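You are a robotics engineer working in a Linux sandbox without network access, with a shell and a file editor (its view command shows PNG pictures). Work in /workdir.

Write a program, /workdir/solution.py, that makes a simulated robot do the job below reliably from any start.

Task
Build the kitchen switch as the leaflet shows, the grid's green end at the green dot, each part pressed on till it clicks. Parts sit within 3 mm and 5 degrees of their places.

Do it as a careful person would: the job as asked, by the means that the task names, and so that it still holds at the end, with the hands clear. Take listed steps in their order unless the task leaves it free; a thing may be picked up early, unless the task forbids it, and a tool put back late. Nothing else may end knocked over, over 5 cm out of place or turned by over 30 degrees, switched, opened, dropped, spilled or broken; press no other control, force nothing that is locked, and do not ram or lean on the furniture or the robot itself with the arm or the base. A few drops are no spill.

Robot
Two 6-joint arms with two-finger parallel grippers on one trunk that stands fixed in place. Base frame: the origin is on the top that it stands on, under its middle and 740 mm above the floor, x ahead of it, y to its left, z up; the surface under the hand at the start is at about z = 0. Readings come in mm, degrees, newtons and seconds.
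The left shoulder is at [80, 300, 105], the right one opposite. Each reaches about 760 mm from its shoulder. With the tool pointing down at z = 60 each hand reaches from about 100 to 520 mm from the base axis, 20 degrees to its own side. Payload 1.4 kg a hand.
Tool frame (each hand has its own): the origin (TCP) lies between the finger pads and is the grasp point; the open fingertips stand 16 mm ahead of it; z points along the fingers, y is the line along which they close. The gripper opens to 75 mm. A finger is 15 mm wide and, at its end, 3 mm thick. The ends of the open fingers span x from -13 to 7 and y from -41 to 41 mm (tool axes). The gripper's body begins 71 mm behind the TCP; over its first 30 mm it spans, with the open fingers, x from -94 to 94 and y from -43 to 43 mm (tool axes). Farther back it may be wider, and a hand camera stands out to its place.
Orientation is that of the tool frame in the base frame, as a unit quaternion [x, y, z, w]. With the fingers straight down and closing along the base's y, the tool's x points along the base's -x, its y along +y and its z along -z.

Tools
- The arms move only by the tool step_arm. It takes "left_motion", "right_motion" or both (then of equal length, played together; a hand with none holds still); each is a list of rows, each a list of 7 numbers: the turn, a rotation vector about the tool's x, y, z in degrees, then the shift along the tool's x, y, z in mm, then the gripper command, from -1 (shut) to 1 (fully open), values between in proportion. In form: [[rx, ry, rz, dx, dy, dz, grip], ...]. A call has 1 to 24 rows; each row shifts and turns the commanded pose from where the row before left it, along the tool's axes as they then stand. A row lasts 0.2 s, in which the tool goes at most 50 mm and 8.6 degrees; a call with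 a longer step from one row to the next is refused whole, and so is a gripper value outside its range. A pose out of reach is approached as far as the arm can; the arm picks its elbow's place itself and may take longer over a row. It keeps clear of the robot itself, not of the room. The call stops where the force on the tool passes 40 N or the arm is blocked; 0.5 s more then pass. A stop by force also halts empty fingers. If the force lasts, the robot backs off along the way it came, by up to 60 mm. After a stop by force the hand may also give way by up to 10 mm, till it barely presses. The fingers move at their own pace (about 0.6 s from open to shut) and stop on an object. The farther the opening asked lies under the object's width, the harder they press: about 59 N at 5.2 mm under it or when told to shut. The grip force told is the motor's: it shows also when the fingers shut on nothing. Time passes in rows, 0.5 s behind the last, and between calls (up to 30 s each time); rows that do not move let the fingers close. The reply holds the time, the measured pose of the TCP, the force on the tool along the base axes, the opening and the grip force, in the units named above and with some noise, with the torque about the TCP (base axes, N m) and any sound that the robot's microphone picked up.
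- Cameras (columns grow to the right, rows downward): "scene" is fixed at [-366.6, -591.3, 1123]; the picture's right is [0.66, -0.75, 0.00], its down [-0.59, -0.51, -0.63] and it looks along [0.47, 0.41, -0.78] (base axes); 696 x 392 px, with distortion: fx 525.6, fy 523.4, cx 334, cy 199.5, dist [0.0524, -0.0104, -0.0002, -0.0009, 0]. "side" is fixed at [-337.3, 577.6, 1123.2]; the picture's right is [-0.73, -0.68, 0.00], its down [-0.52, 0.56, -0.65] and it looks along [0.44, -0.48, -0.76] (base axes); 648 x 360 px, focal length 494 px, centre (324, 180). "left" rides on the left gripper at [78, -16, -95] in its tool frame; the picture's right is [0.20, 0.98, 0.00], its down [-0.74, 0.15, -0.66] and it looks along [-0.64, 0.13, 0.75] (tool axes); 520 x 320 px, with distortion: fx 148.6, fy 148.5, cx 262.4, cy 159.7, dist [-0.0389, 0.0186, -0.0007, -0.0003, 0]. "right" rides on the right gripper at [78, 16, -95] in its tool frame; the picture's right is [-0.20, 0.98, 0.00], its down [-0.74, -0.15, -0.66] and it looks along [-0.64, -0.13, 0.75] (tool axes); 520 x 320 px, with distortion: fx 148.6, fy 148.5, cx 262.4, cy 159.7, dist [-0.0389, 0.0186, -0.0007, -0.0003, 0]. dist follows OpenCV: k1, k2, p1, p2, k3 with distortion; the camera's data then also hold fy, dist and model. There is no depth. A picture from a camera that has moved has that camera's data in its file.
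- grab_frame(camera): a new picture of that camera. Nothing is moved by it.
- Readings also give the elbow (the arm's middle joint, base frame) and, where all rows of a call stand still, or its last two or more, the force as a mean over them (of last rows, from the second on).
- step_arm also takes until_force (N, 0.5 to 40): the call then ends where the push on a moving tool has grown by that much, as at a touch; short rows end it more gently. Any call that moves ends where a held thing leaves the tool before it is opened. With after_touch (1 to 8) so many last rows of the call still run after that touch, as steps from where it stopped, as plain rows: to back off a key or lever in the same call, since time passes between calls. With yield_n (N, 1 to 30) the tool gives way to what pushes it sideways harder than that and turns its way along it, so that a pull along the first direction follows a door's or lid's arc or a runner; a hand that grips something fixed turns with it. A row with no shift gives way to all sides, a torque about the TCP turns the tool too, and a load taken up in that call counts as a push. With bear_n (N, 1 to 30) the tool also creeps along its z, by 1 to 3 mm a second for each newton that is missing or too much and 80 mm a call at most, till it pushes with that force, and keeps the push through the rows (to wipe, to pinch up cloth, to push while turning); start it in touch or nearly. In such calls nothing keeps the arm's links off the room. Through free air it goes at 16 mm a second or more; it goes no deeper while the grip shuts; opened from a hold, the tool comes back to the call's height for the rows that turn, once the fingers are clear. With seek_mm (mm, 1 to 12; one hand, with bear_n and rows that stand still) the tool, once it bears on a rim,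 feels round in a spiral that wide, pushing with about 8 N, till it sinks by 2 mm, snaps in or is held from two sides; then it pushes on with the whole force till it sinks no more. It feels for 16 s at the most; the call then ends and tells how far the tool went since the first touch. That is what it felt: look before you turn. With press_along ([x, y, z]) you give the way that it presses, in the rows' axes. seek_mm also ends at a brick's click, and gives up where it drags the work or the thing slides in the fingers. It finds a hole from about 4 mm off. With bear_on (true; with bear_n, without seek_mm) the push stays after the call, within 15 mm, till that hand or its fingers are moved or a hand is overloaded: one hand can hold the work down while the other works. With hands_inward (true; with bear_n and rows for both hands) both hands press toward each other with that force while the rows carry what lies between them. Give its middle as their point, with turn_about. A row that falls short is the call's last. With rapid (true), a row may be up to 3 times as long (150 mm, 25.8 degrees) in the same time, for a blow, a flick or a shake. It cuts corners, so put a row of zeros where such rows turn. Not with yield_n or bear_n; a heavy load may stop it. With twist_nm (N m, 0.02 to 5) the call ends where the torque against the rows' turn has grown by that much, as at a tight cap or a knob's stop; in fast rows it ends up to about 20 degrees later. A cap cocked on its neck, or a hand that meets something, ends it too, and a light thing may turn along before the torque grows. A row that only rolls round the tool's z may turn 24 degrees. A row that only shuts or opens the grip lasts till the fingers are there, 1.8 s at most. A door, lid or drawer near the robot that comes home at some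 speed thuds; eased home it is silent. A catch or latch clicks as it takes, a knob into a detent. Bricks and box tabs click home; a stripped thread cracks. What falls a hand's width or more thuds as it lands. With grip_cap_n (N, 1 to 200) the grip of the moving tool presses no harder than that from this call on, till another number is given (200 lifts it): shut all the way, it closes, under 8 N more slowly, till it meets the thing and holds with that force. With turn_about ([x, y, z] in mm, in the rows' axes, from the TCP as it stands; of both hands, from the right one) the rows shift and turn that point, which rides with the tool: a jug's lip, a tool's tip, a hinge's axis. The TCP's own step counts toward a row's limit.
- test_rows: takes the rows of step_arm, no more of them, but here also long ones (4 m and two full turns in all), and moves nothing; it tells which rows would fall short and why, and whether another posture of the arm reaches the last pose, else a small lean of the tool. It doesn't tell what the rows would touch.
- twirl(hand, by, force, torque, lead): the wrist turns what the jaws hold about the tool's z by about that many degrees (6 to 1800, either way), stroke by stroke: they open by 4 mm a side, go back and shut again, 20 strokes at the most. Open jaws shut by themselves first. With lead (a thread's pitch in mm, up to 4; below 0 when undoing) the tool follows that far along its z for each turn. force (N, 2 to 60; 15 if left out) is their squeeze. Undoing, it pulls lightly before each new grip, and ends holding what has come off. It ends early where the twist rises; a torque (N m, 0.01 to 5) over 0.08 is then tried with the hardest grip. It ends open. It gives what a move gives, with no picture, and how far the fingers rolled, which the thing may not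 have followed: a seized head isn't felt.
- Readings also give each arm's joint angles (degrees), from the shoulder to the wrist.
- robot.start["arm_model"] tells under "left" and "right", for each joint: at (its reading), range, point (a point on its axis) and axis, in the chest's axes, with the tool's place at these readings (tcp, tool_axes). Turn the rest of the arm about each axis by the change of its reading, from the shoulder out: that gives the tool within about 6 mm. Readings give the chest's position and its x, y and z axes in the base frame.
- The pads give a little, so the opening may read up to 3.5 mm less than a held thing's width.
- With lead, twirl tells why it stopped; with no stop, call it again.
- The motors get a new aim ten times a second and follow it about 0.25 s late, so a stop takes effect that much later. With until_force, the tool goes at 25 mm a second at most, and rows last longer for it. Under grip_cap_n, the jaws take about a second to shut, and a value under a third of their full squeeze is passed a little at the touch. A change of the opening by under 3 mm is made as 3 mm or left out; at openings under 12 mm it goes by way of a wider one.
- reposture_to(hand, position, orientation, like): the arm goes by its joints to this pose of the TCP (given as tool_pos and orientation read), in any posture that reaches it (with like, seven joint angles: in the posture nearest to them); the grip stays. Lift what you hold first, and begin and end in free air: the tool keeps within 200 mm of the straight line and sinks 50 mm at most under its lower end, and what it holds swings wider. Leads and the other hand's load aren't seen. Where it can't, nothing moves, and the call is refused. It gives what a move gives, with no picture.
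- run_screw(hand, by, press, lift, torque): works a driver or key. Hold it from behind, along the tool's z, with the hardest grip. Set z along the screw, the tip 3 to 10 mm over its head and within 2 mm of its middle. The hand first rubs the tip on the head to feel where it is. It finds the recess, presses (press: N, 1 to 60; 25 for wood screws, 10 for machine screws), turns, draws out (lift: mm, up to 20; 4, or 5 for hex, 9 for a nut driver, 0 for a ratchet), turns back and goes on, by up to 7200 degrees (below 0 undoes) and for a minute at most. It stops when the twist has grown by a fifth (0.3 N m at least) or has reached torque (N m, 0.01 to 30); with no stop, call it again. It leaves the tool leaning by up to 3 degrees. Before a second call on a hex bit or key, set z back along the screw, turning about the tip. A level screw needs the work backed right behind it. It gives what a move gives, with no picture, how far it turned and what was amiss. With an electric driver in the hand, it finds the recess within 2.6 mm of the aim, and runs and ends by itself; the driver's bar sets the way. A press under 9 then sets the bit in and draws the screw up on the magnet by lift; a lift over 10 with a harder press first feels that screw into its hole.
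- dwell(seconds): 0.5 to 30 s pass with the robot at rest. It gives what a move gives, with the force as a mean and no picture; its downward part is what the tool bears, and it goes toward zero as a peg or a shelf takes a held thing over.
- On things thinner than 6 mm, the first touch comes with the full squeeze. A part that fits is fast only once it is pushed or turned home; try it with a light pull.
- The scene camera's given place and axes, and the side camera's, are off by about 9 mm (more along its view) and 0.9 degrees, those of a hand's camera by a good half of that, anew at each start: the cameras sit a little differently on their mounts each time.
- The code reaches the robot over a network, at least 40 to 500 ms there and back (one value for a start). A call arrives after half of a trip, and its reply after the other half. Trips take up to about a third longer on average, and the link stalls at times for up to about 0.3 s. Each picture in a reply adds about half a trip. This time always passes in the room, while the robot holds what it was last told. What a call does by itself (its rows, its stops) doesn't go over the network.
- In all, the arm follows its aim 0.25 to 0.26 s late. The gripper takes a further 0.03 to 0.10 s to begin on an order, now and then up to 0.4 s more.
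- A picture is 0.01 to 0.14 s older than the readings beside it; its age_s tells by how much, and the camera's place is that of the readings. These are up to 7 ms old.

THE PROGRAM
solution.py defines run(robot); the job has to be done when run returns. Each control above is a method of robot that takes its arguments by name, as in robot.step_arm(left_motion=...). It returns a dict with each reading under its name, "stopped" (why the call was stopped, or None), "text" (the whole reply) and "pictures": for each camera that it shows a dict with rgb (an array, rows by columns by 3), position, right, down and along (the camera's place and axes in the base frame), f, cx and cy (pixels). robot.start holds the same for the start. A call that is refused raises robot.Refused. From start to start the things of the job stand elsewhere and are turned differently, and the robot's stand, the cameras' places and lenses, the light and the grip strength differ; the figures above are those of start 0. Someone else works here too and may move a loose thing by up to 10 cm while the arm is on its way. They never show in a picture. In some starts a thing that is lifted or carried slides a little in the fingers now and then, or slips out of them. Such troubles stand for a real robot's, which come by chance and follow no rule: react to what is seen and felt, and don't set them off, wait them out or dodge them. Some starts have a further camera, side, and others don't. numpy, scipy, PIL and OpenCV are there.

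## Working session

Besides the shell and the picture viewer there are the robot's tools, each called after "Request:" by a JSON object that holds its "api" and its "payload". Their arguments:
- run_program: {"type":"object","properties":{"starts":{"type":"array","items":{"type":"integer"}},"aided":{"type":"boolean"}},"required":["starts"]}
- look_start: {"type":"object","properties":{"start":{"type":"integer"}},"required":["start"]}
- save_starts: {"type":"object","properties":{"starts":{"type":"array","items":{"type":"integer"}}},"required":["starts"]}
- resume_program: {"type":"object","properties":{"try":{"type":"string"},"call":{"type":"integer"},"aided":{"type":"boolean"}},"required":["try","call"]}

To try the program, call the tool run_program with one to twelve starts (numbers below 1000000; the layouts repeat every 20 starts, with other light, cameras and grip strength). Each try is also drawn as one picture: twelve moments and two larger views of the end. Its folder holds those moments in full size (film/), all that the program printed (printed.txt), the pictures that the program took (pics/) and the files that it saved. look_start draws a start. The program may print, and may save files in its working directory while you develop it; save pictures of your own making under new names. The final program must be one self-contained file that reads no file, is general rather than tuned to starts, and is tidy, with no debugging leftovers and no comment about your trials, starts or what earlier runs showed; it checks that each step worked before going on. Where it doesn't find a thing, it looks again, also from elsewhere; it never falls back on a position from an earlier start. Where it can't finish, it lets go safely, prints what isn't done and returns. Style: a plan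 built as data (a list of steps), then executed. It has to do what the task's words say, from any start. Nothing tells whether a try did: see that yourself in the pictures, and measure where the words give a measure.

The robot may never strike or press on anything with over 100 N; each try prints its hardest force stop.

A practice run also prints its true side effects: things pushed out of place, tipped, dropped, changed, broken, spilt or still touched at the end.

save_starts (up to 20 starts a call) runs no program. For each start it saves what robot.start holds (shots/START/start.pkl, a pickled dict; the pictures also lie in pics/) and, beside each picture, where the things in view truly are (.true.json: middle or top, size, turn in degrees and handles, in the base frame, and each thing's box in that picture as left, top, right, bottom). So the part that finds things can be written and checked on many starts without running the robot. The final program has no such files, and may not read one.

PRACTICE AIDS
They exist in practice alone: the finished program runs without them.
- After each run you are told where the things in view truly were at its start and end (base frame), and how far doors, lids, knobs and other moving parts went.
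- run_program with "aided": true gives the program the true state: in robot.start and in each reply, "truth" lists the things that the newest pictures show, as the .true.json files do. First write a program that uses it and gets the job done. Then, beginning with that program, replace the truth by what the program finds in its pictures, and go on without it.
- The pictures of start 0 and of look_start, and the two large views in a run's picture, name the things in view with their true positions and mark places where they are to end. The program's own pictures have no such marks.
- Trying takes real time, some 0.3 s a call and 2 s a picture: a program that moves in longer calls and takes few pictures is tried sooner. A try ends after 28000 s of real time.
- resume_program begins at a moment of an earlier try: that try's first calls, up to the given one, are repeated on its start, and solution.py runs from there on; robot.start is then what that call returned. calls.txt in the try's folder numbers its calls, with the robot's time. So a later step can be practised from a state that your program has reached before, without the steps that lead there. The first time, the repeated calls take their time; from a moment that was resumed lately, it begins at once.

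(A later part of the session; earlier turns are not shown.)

```bash
cd /workdir; cat src/s1_geo.py src/s2_solid.py src/s3_models.py
```

```text
"""Builds the kitchen switch of the leaflet on its mounting block.

Each arm first calibrates itself on the block and on its own fingers. Things are found by
fitting solid models to the edges in the hand cameras' pictures. Every part is then carried
to its place in one or more planned grasps, set in by eye and pressed till it clicks.
Lengths are in mm, angles in degrees, poses are 4 x 4 matrices.
"""
import copy
import itertools
from collections import namedtuple
from functools import cached_property, lru_cache

import cv2
import numpy as np
from scipy.linalg import block_diag, eigh
from scipy.spatial import ConvexHull

# ------------------------------------------------------------------------------- geometry

UP = np.array([0.0, 0.0, 1.0])
DOWNWARD = np.diag([-1.0, 1.0, -1.0, 1.0])


def unit(v):
    return np.asarray(v, float) / np.linalg.norm(v)


def shift(x, y, z):
    pose = np.eye(4)
    pose[:3, 3] = x, y, z
    return pose


def turn(x, y, z):
    """The pose that turns by a rotation vector."""
    pose = np.eye(4)
    pose[:3, :3] = cv2.Rodrigues(np.radians([float(x), y, z]))[0]
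    return pose


def inv(pose):
    out = np.eye(4)
    out[:3, :3] = pose[:3, :3].T
    out[:3, 3] = -pose[:3, 3] @ pose[:3, :3]
    return out


def apply(pose, points):
    return np.asarray(points, float) @ pose[:3, :3].T + pose[:3, 3]


def twist(x, about=(0, 0, 0)):
    """The pose that shifts a point by x[:3] and turns about it by x[3:]."""
    pose = turn(*x[3:])
    pose[:3, 3] = x[:3] + np.asarray(about) - pose[:3, :3] @ about
    return pose


def untwist(pose, about=(0, 0, 0)):
    r = pose[:3, :3]
    sine = np.array([r[2, 1] - r[1, 2], r[0, 2] - r[2, 0], r[1, 0] - r[0, 1]]) / 2
    angle = np.arctan2(np.linalg.norm(sine), (np.trace(r) - 1) / 2)
    vector = sine / np.sinc(angle / np.pi) if angle < 3 else cv2.Rodrigues(r)[0].ravel()
    return np.concatenate([apply(pose, about) - about, np.degrees(vector)])


def apart(a, b, about=(0, 0, 0)):
    """Distance and angle between two poses."""
    x = untwist(inv(a) @ b, about)
    return np.linalg.norm(x[:3]), np.linalg.norm(x[3:])


def bearing(v):
    return np.degrees(np.arctan2(v[1], v[0]))


def angle_between(a, b):
    return np.degrees(np.arccos(np.clip(unit(a) @ unit(b), -1, 1)))


def spread(*sigmas):
    """The information matrix of independent errors."""
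    return np.diag(1 / np.square(np.array(sigmas, float)))


# ----------------------------------------------------------------------------- kinematics

SIDES = {"left": 1, "right": -1}
JOINT_LOW = np.array([-148.0, -88, 2, -88, 2, -118])
JOINT_HIGH = np.array([173.0, 118, 175, 88, 178, 118])
UPPER_ARM, FOREARM, WRIST = 264.0, (245.0, 0.0, 60.0), 74.0
HAND = shift(166.3, 0, -44) @ turn(0, 90, 0)
LINK_MASSES = ((0.0, (0, 0, 0)), (1.2, (0, 0, 132)), (1.0, (122, 0, 50)),
               (0.45, (60, 0, 50)), (0.4, (35, 0, 0)), (0.7, (86, 0, -6)))


def shoulder(side):
    return np.array([60.0, 300.0 * side, 105.0])


def joint_axes(side):
    return np.array([(0, 0, -side), (0, 1, 0), (0, 1, 0), (0, 1, 0), (0, 0, side), (-side, 0, 0)])


def links(side, q):
    """The frames of the six links."""
    origins = (shoulder(side), (20, 0, 0), (0, 0, UPPER_ARM), FOREARM, (WRIST, 0, 0), (0, 0, 0))
    frames = [np.eye(4)]
    for origin, axis, angle in zip(origins, joint_axes(side), q - np.array([0, 0, 90, 0, 90, 0])):
        step = turn(*axis * angle)
        step[:3, 3] = origin
        frames.append(frames[-1] @ step)
    return np.array(frames[1:])


def forward(side, q):
    return links(side, q)[-1] @ HAND


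def inverse(side, tool):
    """The joint angles for a tool pose; NaN where it is out of reach."""
    hand = tool @ inv(HAND)
    wrist = hand[:3, 3] - shoulder(side)
    swing = bearing(wrist)
    r = (turn(0, 0, -swing) @ hand)[:3, :3]
    pitch, yaw = np.arctan2(-r[2, 0], r[0, 0]), np.arcsin(np.clip(r[1, 0], -1, 1))
    out = np.hypot(*wrist[:2]) - 20 - WRIST * np.cos(pitch)
    up = wrist[2] + WRIST * np.sin(pitch)
    span = np.hypot(out, up)
    cosine = (UPPER_ARM ** 2 + span ** 2 - np.dot(FOREARM, FOREARM)) / (2 * UPPER_ARM * span)
    if abs(cosine) > 1:
        return np.full(6, np.nan)
    lift = np.arctan2(out, up) - np.arccos(cosine)
    fore = (np.arctan2(UPPER_ARM * np.cos(lift) - up, out - UPPER_ARM * np.sin(lift))
            + np.arctan2(FOREARM[2], FOREARM[0]))
    roll = np.arctan2(-r[1, 2], r[1, 1])
    return np.degrees([-side * np.radians(swing), lift, fore - lift + np.pi / 2, pitch - fore,
                       np.pi / 2 + side * yaw, -side * roll])


def joint_room(q):
    """How far the nearest joint is from its limit."""
    return np.nan_to_num(np.minimum(q - JOINT_LOW, JOINT_HIGH - q).min(), nan=-99)


def world_axes(side, frames):
    return np.einsum("nij,nj->ni", frames[:, :3, :3], joint_axes(side))


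def gravity_torques(side, q):
    frames = links(side, q)
    masses = np.array([mass for mass, _ in LINK_MASSES])
    centres = np.array([apply(frame, at) for frame, (_, at) in zip(frames, LINK_MASSES)])
    levers = [masses[j:] @ (centres[j:] - frames[j, :3, 3]) for j in range(6)]
    return (world_axes(side, frames) * np.cross(levers, -0.00981 * UP)).sum(1)
from s1_geo import *  # DEV


# --------------------------------------------------------------------------- solid models

class Solid:
    """A convex piece of one colour."""

    def __init__(self, paint, points):
        points = np.asarray(points, float)
        hull = ConvexHull(points)
        _, first = np.unique(hull.equations.round(4) + 0.0, axis=0, return_index=True)
        self.paint, self.planes, self.corners = paint, hull.equations[first], points[hull.vertices]

    def placed(self, pose):
        return Solid(self.paint, apply(pose, self.corners))

    def edges(self):
        """Both ends of each edge and the normals of the faces that meet in it."""
        on = np.abs(self.corners @ self.planes[:, :3].T + self.planes[:, 3]) < 1e-3
        for i, j in zip(*np.nonzero(np.triu(on.astype(int) @ on.T >= 2, 1))):
            first, second = self.planes[on[i] & on[j]][:2, :3]
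            yield self.corners[i], self.corners[j], first, second


def loft(paint, *levels, at=(0, 0)):
    """A piece with a rectangle (length, width, height) at each level."""
    return Solid(paint, [(at[0] + a * x / 2, at[1] + b * y / 2, z)
                         for x, y, z in levels for a in (-1, 1) for b in (-1, 1)])


def box(paint, x, y, low, high, at=(0, 0)):
    return loft(paint, (x, y, low), (x, y, high), at=at)


def drum(paint, *levels, at=(0, 0), sides=20):
    """A round piece with a (diameter, height) at each level."""
    angles = np.arange(sides) * 2 * np.pi / sides
    return Solid(paint, [(at[0] + d / 2 * np.cos(a), at[1] + d / 2 * np.sin(a), z)
                         for d, z in levels for a in angles])


def ring(paint, outer, inner, low, high):
    """Four walls round a rectangular opening."""
    (x, y), (u, v) = outer, inner
    return ([box(paint, x, (y - v) / 2, low, high, (0, k * (y + v) / 4)) for k in (-1, 1)]
            + [box(paint, (x - u) / 2, v, low, high, (k * (x + u) / 4, 0)) for k in (-1, 1)])


class Shape:
    """A thing made of convex pieces, alike in `folds` turns about z; its edges are sampled every `step` mm."""

    def __init__(self, solids, step, folds=1):
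        self.solids, self.step = solids, step
        self.symmetries = [turn(0, 0, 360 * i / folds) for i in range(folds)]
        self.paints = np.array([solid.paint for solid in solids])
        self.planes = np.vstack([solid.planes for solid in solids]).astype(np.float32)
        self.first = np.cumsum([0] + [len(solid.planes) for solid in solids[:-1]])
        self.corners = np.vstack([solid.corners for solid in solids])
        self.size = np.ptp(self.corners, axis=0)
        self.middle = self.corners.min(0) + self.size / 2
        self.radius = np.linalg.norm(self.corners - self.middle, axis=1).max()

    @cached_property
    def hull(self):
        return Shape([Solid("", self.corners)], self.step)

    def heights(self, points):
        return np.asarray(points, np.float32) @ self.planes[:, :3].T + self.planes[:, 3]

    def gaps(self, points):
        """The distance of each point from each piece (never too large; below zero inside)."""
        return np.maximum.reduceat(self.heights(points), self.first, axis=-1)

    def crossings(self, start, end):
        """How far along each line it enters each piece; infinite where it doesn't."""
        a, b = self.heights(start) + 0.04, self.heights(end) + 0.04
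        t = a / np.where(np.abs(a - b) < 1e-6, 1e-6, a - b)
        enter = np.maximum.reduceat(np.where(a > 0, np.where(b > 0, 2, t), 0), self.first, axis=-1)
        leave = np.minimum.reduceat(np.where(b > 0, t, 1), self.first, axis=-1)
        return np.where(enter < leave, enter, np.inf)

    def hides(self, points, eye):
        return np.isfinite(self.crossings(points, eye)).any(-1)

    @cached_property
    def lines(self):
        """Points on the edges: place, direction, both normals, roundness and weight."""
        rows = []
        for solid in self.solids:
            for a, b, first, second in solid.edges():
                length = np.linalg.norm(b - a)
                count = max(1, round(length / self.step))
                rows += [[*(a + (b - a) * t), *(b - a) / length, *first, *second, length / count]
                         for t in (np.arange(count) + 0.5) / count if length > 0.5]
        *vectors, length = np.split(np.array(rows), [3, 6, 9, 12], axis=1)
        place, along, first, second = vectors
        angles = np.radians(np.arange(7, 360, 15))[:, None, None]
        gaps = self.gaps(place + 0.3 * (first * np.cos(angles) + np.cross(along, first) * np.sin(angles)))
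        around = np.where(gaps.min(-1) < 1e-4, self.paints[gaps.argmin(-1)], "").T
        filled = (around != "").mean(1)
        two_tone = np.array([len(set(paints) - {""}) > 1 for paints in around])
        rounded = (first * second).sum(1) > 0.93
        _, once = np.unique((place * 2 + 0.137).round(), axis=0, return_index=True)
        keep = (filled < 1) & (two_tone | rounded | (filled != 0.5)) & np.isin(np.arange(len(place)), once)
        weight = length[:, 0] * np.where(two_tone | (filled <= 0.5), 1, 0.4)
        return [column[keep] for column in (place, along, first, second, rounded, weight)]

    def outline(self, eye):
        """Place, direction and weight of the edge points that can be seen from the eye."""
        place, along, first, second, rounded, weight = self.lines
        sight = eye - place
        seen = ~rounded | ((sight * first).sum(1) * (sight * second).sum(1) < 0)
        seen[seen] = ~self.hides(place[seen], eye)
        return place[seen], along[seen], weight[seen]

    def patches(self, eye):
        """Spots of the surface that the eye sees, and their paints."""
        across = np.linalg.svd([eye - self.middle])[2][1:]
        steps = np.arange(-self.radius, self.radius, 1.5 * self.step)
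        rays = 2 * (self.middle + np.stack(np.meshgrid(steps, steps), axis=-1).reshape(-1, 2) @ across - eye)
        reach = self.crossings(eye, eye + rays)
        hit = np.isfinite(reach.min(1))
        return eye + rays[hit] * reach.min(1)[hit, None], self.paints[reach[hit].argmin(1)]

    def mismatch(self, a, b):
        """How far the corners lie apart between two poses, symmetry aside."""
        corners = apply(inv(a) @ b, self.corners)
        return min(np.linalg.norm(apply(pose, self.corners) - corners, axis=1).max() for pose in self.symmetries)
from s2_solid import *  # DEV


BOARD_TOP, BLOCK_TOP = 9.0, 45.0

BLOCK = Shape(ring("beige", (230, 140), (117.6, 45.6), 32, BLOCK_TOP) + ring("wood", (230, 140), (117.6, 45.6), 0, 32)
              + ring("grey", (117.6, 45.6), (111.6, 39.6), 0, BLOCK_TOP) + [box("grey", 111.6, 39.6, 0, 9)]
              + [drum("green", (15.6, BLOCK_TOP), (15.6, BLOCK_TOP + 0.1), at=(-92, 0))], 3)
MODULE_BOARD = Shape([box("wood", 200, 220, 1, BOARD_TOP)]
                     + [wall.placed(shift(55, 50, 0)) for wall in ring("wood", (32, 40), (10.6, 18.4), BOARD_TOP, 25)], 3)
FRAME_BOARD = Shape([box("wood", 200, 220, 1, BOARD_TOP)]
                    + [box("wood", 8, 60, BOARD_TOP, 17, (k * 55.4, 45)) for k in (-1, 1)], 3)
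LEAFLET = Shape([Solid("white", [(x, y + thick, z) for x in (-210, 210) for y, z in ((0, 0), (143, 264)) for thick in (0, 3)])], 6)


def module(paint, top):
    """A module, its origin under its flange."""
    return Shape([loft("dark", (16.8, 23.8, -23.85), (21.1, 28.1, -18.9), (21.1, 28.1, 0)), box(paint, 22.8, 37.5, 0, 2.3)] + top, 1.5, 2)


HEAD, HEAD_TOP, PITCH = (22.8, 29.7), 13.3, 24.5
WINDOWS = (3 * PITCH + 21.6, 28.5)
DIMMER = module("white", [box("white", *HEAD, 2.3, HEAD_TOP), drum("metal", (5.8, HEAD_TOP), (5.8, 21.2), (2.6, 24), sides=18)])
BLACK_SWITCH, RED_SWITCH = (module(paint, [box(paint, *HEAD, 2.3, HEAD_TOP), box(paint, 15.8, 23.8, HEAD_TOP, 15.8)])
                            for paint in ("dark", "red"))
FUSE_MODULE = module("blue", ring("blue", HEAD, (10.2, 18.4), 2.3, HEAD_TOP))
CARRIER = Shape([box("yellow", 14.4, 23.7, 0, 8.2), loft("yellow", (5.8, 14.3, -14.8), (9.7, 18.2, -11.8), (9.7, 18.2, 0))], 1.2, 2)
KNOB = Shape([drum("white", (21.1, 0), (21.1, 15.6), sides=24)], 1.5, 24)
GRID = Shape(ring("grey", (127, 48.1), WINDOWS, 0, 8) + ring("grey", (111, 39), WINDOWS, -5, 0)
             + [box("grey", PITCH - 21.6, WINDOWS[1], -3.5, 8, (k * PITCH, 0)) for k in (-1, 0, 1)]
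             + [box("green", 12.8, 40, 8, 8.1, (-57, 0))], 2.5)
COVER = Shape(ring("white", (146.2, 58.4), (97.5, 30.7), 11.6, 13.6) + ring("white", (146.2, 58.4), (140, 52), 0, 11.6), 2.5, 2)

# The hand, in the tool's frame. A finger's levels: z, far x, inner y and outer y beyond half the opening.
FINGER = np.array([(15.5, -1, -0.85, 3.1), (6.8, -11.4, -0.25, 4.1), (-11.2, -29.6, 0.95, 7.5),
                   (-53.3, -68, 3.8, 25.4), (-75, -94, 5.3, 25.4)])
FINGER_FRONT = 5.8
MOUNTS = {1: shift(78, -16, -94.5) @ turn(-34.35, -28, 74.7), -1: shift(78, 16, -94.5) @ turn(-29.5, -36.3, 96.85)}
FULL_OPENING = 75.0


def finger_solids(opening, levels, grown=0.0):
    return [Solid("dark", [(x, k * (opening / 2 + y), z + grown) for z, back, inner, outer in pair
                           for x in (back - grown, FINGER_FRONT + grown) for y in (inner - grown, outer + grown)])
            for k in (-1, 1) for pair in zip(levels, levels[1:])]


@lru_cache(maxsize=8)
def finger_outline(opening):
    """The fingers with only those edges that their own camera sees well."""
    shape = Shape(finger_solids(opening, FINGER[:-1]), 2)
    place, along = shape.lines[:2]
    keep = ((place[:, 0] > -5) | (place[:, 2] > -36)) & ((np.abs(along[:, 2]) > 0.3) | (place[:, 2] > 12))
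    shape.lines = [column[keep] for column in shape.lines]
    return shape


@lru_cache(maxsize=64)
def hand_blind(opening, grown):
    """What of the hand blocks its camera's sight."""
    return Shape(finger_solids(opening, FINGER, grown) + [box("dark", 104, 150, -200, -68, (-42, 0))], 9)


@lru_cache(maxsize=256)
def hand_balls(side, opening):
    """Balls (x, y, z, radius) that cover the hand, with more to spare far from its tip."""
    balls = []
    for z in (16, 13, 10, 6.5, 3, -1, -5, -10, -16, -23, -31, -41, -53, -65, -75):
        back, inner, outer = (np.interp(-z, -FINGER[:, 0], FINGER[:, i]) for i in (1, 2, 3))
        count = 2 + int((FINGER_FRONT - back) / (6 - min(z, 0) / 5))
        balls += [(x, k * (opening / 2 + y), z, 0) for x in np.linspace(back - 1, FINGER_FRONT + 0.5, count)
                  for y in (max(inner, 0), outer) for k in (-1, 1)]
    balls += [(x, y, -86, 16) for x in np.linspace(-78, -2, 5) for y in np.linspace(-32, 32, 4)]
    balls += [(-44, 0, z, 36) for z in (-115, -140, -165)]
    camera = MOUNTS[side][:3, 3]
    balls += [(*camera, 24)] + [(*camera + (np.array([-15, 0, -125]) - camera) * t, 9) for t in (0.3, 0.45, 0.6, 0.8)]
    balls = np.array(balls)
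    balls[:, 3] += 0.025 * np.linalg.norm(balls[:, :3] - (0, 0, 10), axis=1)
    return balls
```

```bash
cd /workdir; cat src/s4_view.py src/s5_search.py src/s6_arm.py
```

```text
from s3_models import *  # DEV


# ------------------------------------------------------------------------------- pictures

ZOOM = 2
VIEW_SLACK = spread(0.5, 0.5, 0.5, 0.2, 0.2, 0.2)
WIDE, NEAR, FINE = (24, 16, 12, 8, 6, 4, 3), (10, 8, 6, 4, 3, 3), (4, 3, 3)


@lru_cache(maxsize=8)
def lens_maps(fx, fy, cx, cy, dist, width, height):
    lens = np.array([[fx, 0, cx - 0.5], [0, fy, cy - 0.5], [0, 0, 1]])
    ideal = np.array([[fx * ZOOM, 0, cx * ZOOM - 0.5], [0, fx * ZOOM, cy * ZOOM - 0.5], [0, 0, 1]])
    return cv2.initUndistortRectifyMap(lens, np.array(dist), None, ideal, (width * ZOOM, height * ZOOM), cv2.CV_32FC1)


class View:
    """An enlarged picture without distortion, its camera's pose and what blocks its sight."""

    def __init__(self, picture, pose, blinds=()):
        height, width = picture["rgb"].shape[:2]
        maps = lens_maps(picture["f"], picture.get("fy", picture["f"]), picture["cx"], picture["cy"],
                         tuple(picture.get("dist", [0.0] * 5)), width, height)
        self.image = cv2.remap(picture["rgb"], *maps, cv2.INTER_CUBIC, borderMode=cv2.BORDER_REPLICATE)
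        self.focal = picture["f"] * ZOOM
        self.centre = np.array([picture["cx"], picture["cy"]]) * ZOOM - 0.5
        self.pose, self.blinds = pose, list(blinds)
        self.wood = np.median(picture["rgb"][::8, ::8], axis=(0, 1)) * (1.03, 0.95, 0.85)

    def pixels(self, points):
        """Where points, given in the camera's frame, lie in the picture."""
        return points[..., :2] / np.maximum(points[..., 2:], 1) * self.focal + self.centre

    def colours(self, pixels):
        pixels = pixels.astype(np.float32)
        return cv2.remap(self.image, pixels, None, cv2.INTER_LINEAR, borderMode=cv2.BORDER_REPLICATE).astype(np.float32)

    @cached_property
    def soft(self):
        """The picture at half its size; a fourth channel tells where the sight is clear."""
        small = cv2.pyrDown(self.image)
        height, width = small.shape[:2]
        pixels = np.stack(np.meshgrid(np.arange(6, 2 * width, 16), np.arange(6, 2 * height, 16)), axis=-1)
        rays = np.dstack([(pixels - self.centre) / self.focal, np.ones(pixels.shape[:2])]) * 400
        clear = self.shows(rays.reshape(-1, 3), rim=0).reshape(pixels.shape[:2])
        return np.dstack([small, cv2.resize(cv2.erode(np.uint8(clear) * 255, np.ones((2, 2))), (width, height))])

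    def shows(self, points, others=(), rim=6):
        """Which points, given in the camera's frame, are in the picture and not hidden."""
        pixels = self.pixels(points)
        seen = (points[:, 2] > 15) & ((pixels > rim) & (pixels < np.array(self.image.shape[1::-1]) - rim)).all(1)
        for shape, pose in self.blinds + [(shape, inv(self.pose) @ pose) for shape, pose in others]:
            back = inv(pose)
            rays, middle = points[seen], apply(pose, shape.middle)
            foot = np.clip(rays @ middle / (rays ** 2).sum(1), 0, 1)
            near = np.flatnonzero(seen)[np.linalg.norm(rays * foot[:, None] - middle, axis=1) < shape.radius]
            seen[near] = ~shape.hides(apply(back, points[near]), back[:3, 3])
        return seen

    def edges(self, pixels, normals, reach):
        """Offsets and strengths of the picture's edges along each normal."""
        offsets = np.arange(-reach - 2.0, reach + 3)
        across = pixels[:, None] + normals[:, None] * offsets[:, None]
        along = normals[:, None, ::-1] * (1, -1)
        profile = sum(self.colours(across + along * k) for k in (-3, -1, 1, 3)) / 4
        slope = np.linalg.norm(profile[:, 2:] - profile[:, :-2], axis=2) / np.sqrt(profile[:, 1:-1].mean(2) + 15)
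        a, b, c = slope[:, :-2], slope[:, 1:-1], slope[:, 2:]
        peak = (b > a) & (b >= c)
        return offsets[2:-2] + peak * 0.5 * (a - c) / np.minimum(a - 2 * b + c, -1e-6), peak * b ** 2 / (b ** 2 + 1)


class Match:
    """The edges that one view shows near the outline of a shape at a pose."""

    def __init__(self, view, shape, pose, reach, others=()):
        self.shape, self.pose = shape, pose
        local = inv(view.pose) @ pose
        place, along, weight = shape.outline(inv(local)[:3, 3])
        points = apply(local, place)
        seen = view.shows(points, others)
        self.share = weight[seen].sum() / max(weight.sum(), 1e-9)
        self.place, points = place[seen], points[seen]
        pixels = view.pixels(points)
        tangent = (view.pixels(points + along[seen] @ local[:3, :3].T * 0.1) - pixels) * 10
        length = np.linalg.norm(tangent, axis=1) + 1e-9
        normals = tangent[:, ::-1] * (-1, 1) / length[:, None]
        self.weight = weight[seen] * length / ZOOM
        self.offsets, self.strengths = view.edges(pixels, normals, reach) if seen.any() else np.zeros((2, 0, 1))
        depth = points[:, 2:]
        slope = np.column_stack([normals, -(normals * points[:, :2]).sum(1) / depth[:, 0]]) * view.focal / depth
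        slope = slope @ local[:3, :3]
        self.slopes = np.hstack([slope, np.radians(np.cross(self.place - shape.middle, slope))])

    def pull(self, pose, sigma, slack):
        """Information and gradient toward the best pose, where the view may be off by its slack."""
        asked = own = untwist(inv(self.pose) @ pose, self.shape.middle)
        for _ in range(2):
            fits = self.strengths * np.exp(-0.5 * ((self.offsets - (self.slopes @ own)[:, None]) / sigma) ** 2)
            total = fits.sum(1)
            self.misses = (fits * self.offsets).sum(1) / (total + 1e-9)
            self.trust = self.weight * total / (total + 0.15) / (4 * sigma ** 2)
            self.information = self.slopes.T @ (self.slopes * self.trust[:, None])
            doubt = np.linalg.inv(self.information + slack)
            own = doubt @ (self.slopes.T @ (self.trust * self.misses) + slack @ asked)
        self.found = fits.max(1)
        return slack - slack @ doubt @ slack, slack @ (own - asked)


def sigmas(reach):
    return reach * np.array([0.5, 0.35, 0.25])


class Fit:
    """The pose near a first guess at which a shape's edges agree best with some views."""

    def __init__(self, shape, guess, views, trust, reaches=NEAR, others=(), centre=None, slack=VIEW_SLACK):
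        pose, centre = guess, guess if centre is None else centre
        for reach in reaches:
            self.matches = [Match(view, shape, pose, reach, others) for view in views]
            for sigma in sigmas(reach):
                pulls = [match.pull(pose, sigma, slack) for match in self.matches]
                self.information = sum(information for information, _ in pulls)
                gradient = sum(gradient for _, gradient in pulls) - trust @ untwist(inv(centre) @ pose, shape.middle)
                pose = pose @ twist(np.linalg.solve(self.information + trust, gradient), shape.middle)
        self.pose = pose

    @cached_property
    def score(self):
        """The share of the edges that were found, across that direction in which it is least."""
        normals, weight, found = (np.concatenate([getattr(match, key) for match in self.matches])
                                  for key in ("slopes", "weight", "found"))
        normals = normals[:, :3] / np.linalg.norm(normals[:, :3], axis=1, keepdims=True)
        moments = normals[:, :, None] * normals[:, None] + 0.03 * np.eye(3)
        return eigh(np.tensordot(weight * found, moments, 1), np.tensordot(weight, moments, 1) + 5 * np.eye(3))[0][0]
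from s4_view import *  # DEV


# --------------------------------------------------------------------------------- search

DIRECTIONS = 12
LAYER = 4.0


# Tints as log(red / green), log(blue / green), counted from those of the boards' wood.
NEUTRAL = np.array([-0.1, 0.16], np.float32)
TINTS = {"green": (-0.66, -0.28), "red": (0.78, 0.06), "yellow": (0.06, -0.7), "blue": (-0.41, 0.49)}
PAINTS = [*TINTS, "dark", "grey", "white"]


def ramp(x, low, high):
    return np.clip((x - low) / (high - low), 0, 1)


def paint_odds(colours, wood):
    """How much some colours look like each of the paints."""
    r, g, b = np.moveaxis(np.log((colours + 8) / np.float32(wood + 8)), -1, 0)
    light, u, v = (r + g + b) / 3, r - g - NEUTRAL[0], b - g - NEUTRAL[1]
    odds = []
    for x, y in np.float32(list(TINTS.values())) - NEUTRAL:
        along, across = (u * x + v * y) / (x * x + y * y), np.abs(v * x - u * y) / (x * x + y * y)
        odds.append(ramp(along - across, 0.2, 0.5))
    plain = ramp(np.hypot(u, v), 0.2, 0.08)
    return odds + [plain * ramp(light, -0.1, -0.45), plain * ramp(light, 0.25, -0.05), plain * ramp(light, -0.15, 0.25)]


def telling(spots, paints):
    """The spots of those paints that can be told, with equal shares for each paint."""
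    keep = np.isin(paints, PAINTS)
    indices = np.array([PAINTS.index(paint) for paint in paints[keep]], int)
    return spots[keep], indices, 1 / np.bincount(indices)[indices] / max(len(set(indices)), 1)


def seen_colours(view, shape, pose, others=()):
    """The colours that a view has where it should show a shape, and the shape's spots and paints there."""
    local = inv(view.pose) @ pose
    spots, paints = shape.patches(inv(local)[:3, 3])
    points = apply(local, spots)
    seen = view.shows(points, others)
    return view.colours(view.pixels(points)[None])[0][seen], spots[seen], paints[seen]


def paint_score(views, shape, pose, others=()):
    """How well the views show the least of a shape's paints where it belongs."""
    odds = {}
    for view in views:
        colours, _, paints = seen_colours(view, shape, pose, others)
        for paint, values in zip(PAINTS, paint_odds(colours, view.wood)):
            odds.setdefault(paint, []).extend(values[paints == paint])
    return min((np.mean(values) for values in odds.values() if len(values) > 5), default=0.5)


class Evidence:
    """What some views agree on over a patch of the table: edges and paints, layer by layer."""

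    def __init__(self, views, low, high, step):
        self.views, self.step = views, step
        self.grid = np.stack(np.meshgrid(*(np.arange(a, b, step) for a, b in zip(low, high))), axis=-1)
        self.layers = {}
        self.sight = unit(np.mean([view.pose[:3, 3] for view in views], axis=0) - [*self.grid.mean((0, 1)), 0])

    def layer(self, level):
        if level not in self.layers:
            points = np.dstack([self.grid, np.full(self.grid.shape[:2], level * LAYER)])
            total, sums = 0.15, 0.0
            for view in self.views:
                local = apply(inv(view.pose), points).astype(np.float32)
                sample = cv2.remap(view.soft, np.float32(view.pixels(local) / 2), None, cv2.INTER_LINEAR).astype(np.float32)
                colours, clear = sample[..., :3], cv2.erode(sample[..., 3], None) > 250
                steepness = np.float32(view.pose[2, 3] - level * LAYER) / np.linalg.norm(local, axis=2)
                weight = clear * (local[..., 2] > 15) * steepness ** 2
                dx, dy = (cv2.Sobel(colours, -1, *order, scale=0.25) for order in ((1, 0), (0, 1)))
                power = (dx * dx + dy * dy).sum(2) + colours.mean(2) + 15
                maps = [(dx * dx - dy * dy).sum(2) / power, 2 * (dx * dy).sum(2) / power, *paint_odds(colours, view.wood)]
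                total, sums = total + weight, sums + np.array(maps) * weight
            cosine, sine, *paints = (sums / total).astype(np.float32)
            angles = np.arange(DIRECTIONS) * 2 * np.pi / DIRECTIONS
            edges = [cv2.GaussianBlur(-cosine * np.cos(a) - sine * np.sin(a), None, 0.7).astype(np.float32) for a in angles]
            self.layers[level] = edges + paints
        return self.layers[level]

    def scores(self, shape, pose):
        """How well the shape at this pose, shifted to each point of the patch, explains the views."""
        eye = apply(inv(pose), apply(pose, shape.middle) + 1000 * self.sight)
        place, along, weight = shape.outline(eye)
        along = along @ pose[:3, :3].T
        along = along - along[:, 2:] * self.sight / self.sight[2]
        weight = weight * np.minimum(np.linalg.norm(along, axis=1), 1)
        maps = np.round(np.arctan2(along[:, 1], along[:, 0]) / np.pi * DIRECTIONS) % DIRECTIONS
        spots, paints = shape.patches(eye)
        spots, paints, shares = telling(spots, paints)
        points = apply(pose, np.vstack([place, spots]))
        cells = np.column_stack([points / (self.step, self.step, LAYER), np.r_[maps, DIRECTIONS + paints]]).round().astype(int)
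        cells, which = np.unique(cells, axis=0, return_inverse=True)
        weights = np.bincount(which.ravel(), np.r_[weight / weight.sum(), 0.5 * shares])
        rim, (height, width) = np.abs(cells[:, :2]).max(), self.grid.shape[:2]
        total = np.zeros((height + 2 * rim, width + 2 * rim), np.float32)
        for (x, y, level, index), weight in zip(cells, weights.astype(np.float32)):
            total[rim - y:rim - y + height, rim - x:rim - x + width] += self.layer(level)[index] * weight
        return total[rim:-rim, rim:-rim]

    def search(self, shape, poses, count, free=lambda pose: True):
        """The likeliest free places for a shape in any of some poses about the origin."""
        peaks = []
        for pose in poses:
            scores = self.scores(shape, pose)
            rows, columns = np.nonzero(scores >= cv2.dilate(scores, np.ones((9, 9))))
            for i in np.argsort(-scores[rows, columns])[:6]:
                peaks.append((scores[rows[i], columns[i]], shift(*self.grid[rows[i], columns[i]], 0) @ pose))
        found = []
        for score, pose in sorted(peaks, key=lambda peak: -peak[0]):
            if all(shape.mismatch(pose, other) > 3 * self.step + 0.15 * shape.radius for _, other in found) and free(pose):
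                found.append((score, pose))
            if len(found) == count:
                break
        return found
from s5_search import *  # DEV


# ----------------------------------------------------------------------------------- arms

# An arm's errors: joint offsets, flex per N m, play, the camera's seat and the arm's stand.
OFFSETS, FLEX, PLAY, SEAT, STAND = (slice(6 * i, 6 * i + 6) for i in range(5))
USUAL_ERRORS = np.concatenate([[0, 0.25, -0.65, 0, 0, 0], [0, 0.055, 0.12, 0.36, 0.9, 0], [-0.07, -0.03, -0.02, -0.02, -0.02, -0.01],
                               np.zeros(6), [0, 0, 0, 0, -0.9, 0]])
ERROR_SIZES = np.concatenate([[1.8, 0.7, 0.7, 2.2, 2.2, 2.5], [0.01, 0.04, 0.1, 0.2, 0.25, 0.2], np.full(6, 0.04),
                              [4.5, 4, 5.5, 0.5, 0.5, 0.5], [1.5, 2, 1.5, 0.5, 0.5, 0.1]])
USUAL_FRICTION = np.array([0.55, 0.97, 1.0, 0.87, 1.0, 0.9])
LANDING_SCATTER = 0.12


class Trouble(Exception):
    """A step went wrong in a way that a new attempt may mend."""


def rotation_of(quaternion):
    axis, w = np.array(quaternion[:3]), quaternion[3]
    return turn(*unit(axis) * 2 * np.degrees(np.arctan2(np.linalg.norm(axis), w)))


def quaternion_of(pose):
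    vector = np.radians(untwist(pose)[3:])
    half = np.linalg.norm(vector) / 2
    return [*map(float, unit(vector) * np.sin(half)), float(np.cos(half))]


def turn_slopes(axes, pivots, point):
    """Shift of a point and turn for one degree about each axis."""
    return np.hstack([np.radians(np.cross(axes, point - pivots)), axes]).T


def twist_slopes(frame, pivot, point):
    """The same for a twist along a frame's axes."""
    axes = frame[:3, :3].T
    return np.hstack([np.pad(axes.T, ((0, 3), (0, 0))), turn_slopes(axes, pivot, point)])


def jacobian(side, q, point):
    frames = links(side, q)
    return turn_slopes(world_axes(side, frames), frames[:, :3, 3], point)


class Posture:
    """What the motors read, and which way each joint turned last."""

    def __init__(self, side, joints, ways):
        self.side, self.joints, self.ways = side, joints, ways
        self.torques = gravity_torques(side, joints)

    def true_joints(self, errors):
        return self.joints + errors[OFFSETS] + errors[FLEX] * self.torques + errors[PLAY] * self.ways

    def tool(self, errors):
        return twist(errors[STAND], shoulder(self.side)) @ forward(self.side, self.true_joints(errors))


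def camera_seat(side, errors):
    return twist(errors[SEAT], MOUNTS[side][:3, 3]) @ MOUNTS[side]


class HandView(View):
    """A hand camera's picture, placed by its arm's calibration."""

    def __init__(self, picture, arm):
        super().__init__(picture, None)
        self.arm, self.posture, self.opening = arm, arm.posture, arm.opening
        self.load = [(arm.held.shape, arm.grasp)] if arm.held else []
        self.place()

    def place(self):
        self.seat = camera_seat(self.arm.side, self.arm.errors)
        self.tool = self.posture.tool(self.arm.errors)
        self.pose = self.tool @ self.seat
        self.wood = self.wood if self.arm.wood is None else self.arm.wood
        self.blinds = [(shape, inv(self.seat) @ pose)
                       for shape, pose in [(hand_blind(round(self.opening), 1.5), np.eye(4))] + self.load]

    def slopes(self, point):
        """How each of the arm's errors twists the camera about a point."""
        side = self.arm.side
        joints = jacobian(side, self.posture.true_joints(self.arm.errors), point)
        return np.hstack([joints, joints * self.posture.torques, joints * self.posture.ways,
                          twist_slopes(self.tool, self.pose[:3, 3], point), twist_slopes(np.eye(4), shoulder(side), point)])


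class Arm:
    """One arm: its readings, its calibration and joint moves that allow for friction."""

    def __init__(self, robot, name):
        self.robot, self.name, self.side = robot, name, SIDES[name]
        self.errors = USUAL_ERRORS.copy()
        self.friction = {way: USUAL_FRICTION.copy() for way in (-1, 1)}
        self.posture, self.held, self.grasp, self.wood = None, None, None, None
        self.read(robot.start)
        self.aim, self.asked_opening = self.joints, FULL_OPENING

    def read(self, reply):
        reading = {key: np.array(reply[f"{self.name}_{key}"])
                   for key in ("joint angles", "tool_pos", "orientation", "opening", "force")}
        joints = np.delete(reading["joint angles"], 2)
        tool = forward(self.side, joints)
        miss = np.concatenate([reading["tool_pos"] - tool[:3, 3],
                               untwist(rotation_of(reading["orientation"]) @ inv(tool))[3:]])
        slopes, trust = jacobian(self.side, joints, tool[:3, 3]), spread(0.1, 0.1, 0.1, 0.07, 0.07, 0.07)
        joints = joints + np.linalg.solve(slopes.T @ trust @ slopes + spread(*[0.05] * 6), slopes.T @ trust @ miss)
        ways = np.zeros(6) if self.posture is None else np.clip(self.posture.ways + (joints - self.joints) / 0.15, -1, 1)
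        self.posture, self.joints = Posture(self.side, joints, ways), joints
        self.opening, self.force = float(reading["opening"]), reading["force"]

    @property
    def tool(self):
        return self.posture.tool(self.errors)

    def tool_at(self, joints):
        return Posture(self.side, joints, np.zeros(6)).tool(self.errors)

    def joints_for(self, tool):
        """The readings at which the tool truly has this pose."""
        true = inverse(self.side, inv(twist(self.errors[STAND], shoulder(self.side))) @ tool)
        if np.isnan(true).any():
            return true
        joints = true - self.errors[OFFSETS]
        return joints - self.errors[FLEX] * gravity_torques(self.side, joints)

    def look(self):
        picture = self.robot.grab_frame(camera=self.name)["pictures"][self.name]
        return HandView(picture, self)

    def resync(self):
        """Sets the commanded pose to where the arm is."""
        tool = forward(self.side, self.joints)
        self.aim = self.joints
        try:
            self.read(self.robot.reposture_to(hand=self.name, position=tool[:3, 3].tolist(), orientation=quaternion_of(tool),
                                              like=np.insert(self.joints, 2, 0).tolist()))
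        except self.robot.Refused:
            pass

    def send(self, aims, **options):
        """Plays joint aims as rows; returns the last reply."""
        grip = 2 * self.asked_opening / FULL_OPENING - 1
        for first in range(0, len(aims), 24):
            rows = []
            for aim in aims[first:first + 24]:
                step = untwist(inv(forward(self.side, self.aim)) @ forward(self.side, aim))
                rows.append([*step[3:].tolist(), *step[:3].tolist(), float(grip)])
                self.aim = aim
            reply = self.robot.step_arm(**{self.name + "_motion": rows}, **options)
            self.read(reply)
            if reply["stopped"]:
                self.aim = self.joints
                break
            if "out of reach" in reply["text"]:
                self.resync()
                raise Trouble(f"the {self.name} arm fell short of its path")
        return reply

    def timed(self, path, speed):
        """Rows along a joint path that start and end gently; speed in mm a row."""
        tools = [forward(self.side, q) for q in path]
        steps = [max(distance, 5.5 * angle) for distance, angle in map(apart, tools, tools[1:])]
        along = np.concatenate([[0], np.cumsum(steps)])
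        count = int(along[-1] / speed) + 3
        pace = np.minimum(np.minimum(np.arange(count), np.arange(count)[::-1]) + 0.6, 2.2)
        marks = np.cumsum(pace) / pace.sum() * along[-1]
        return np.column_stack([np.interp(marks, along, column) for column in np.transpose(path)])

    def follow(self, path, speed=30.0, **options):
        """Moves through joint readings, each joint aimed ahead by its friction; then relaxes."""
        start = self.joints
        rows = self.timed([start, *path], speed)
        ways, aims, stuck_at = np.zeros(6), [], start
        for i, row in enumerate(rows):
            ahead = rows[min(i + 1, len(rows) - 1)] - stuck_at
            ways = np.where(np.abs(ahead) > 0.1, np.sign(ahead), ways)
            stuck_at = np.where(ways * (row - stuck_at) > 0, row, stuck_at)
            aims.append(row + (ways > 0) * self.friction[1] - (ways < 0) * self.friction[-1])
        reply = self.send(aims + [aims[-1]] * 2 + [rows[-1] + self.slant] * 2, **options)
        if not reply["stopped"] and not options:
            short = np.clip((rows[-1] - self.joints) * ways, -0.3, 0.3) * (np.abs(rows[-1] - start) > 0.7)
            for way in (-1, 1):
                self.friction[way] += 0.4 * short * (ways == way)
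        return reply

    @property
    def slant(self):
        """The lead of the aim at which a joint is equally easy to turn either way."""
        return (self.friction[1] - self.friction[-1]) / 2

    def set_opening(self, opening, **options):
        self.asked_opening = opening
        return self.send([self.aim], **options)

    def balls(self, joints, opening):
        """Balls that cover the hand and those that cover the arm up to it, in the room."""
        tool = self.tool_at(joints)
        hand = hand_balls(self.side, round(opening))
        frames = links(self.side, joints + self.errors[OFFSETS])
        wrist = [(*apply(frames[3], (x, 0, z)), 42) for x, z in ((0, 0), (WRIST, 0), (WRIST, 50))]
        forearm = [(*apply(frames[2], (x, 0, 55)), 38) for x in range(0, 220, 40)]
        upper = [(*apply(frames[1], (0, 0, z)), 45) for z in range(0, 280, 38)]
        return np.column_stack([apply(tool, hand[:, :3]), hand[:, 3]]), np.array(wrist + forearm), np.array(upper)
```

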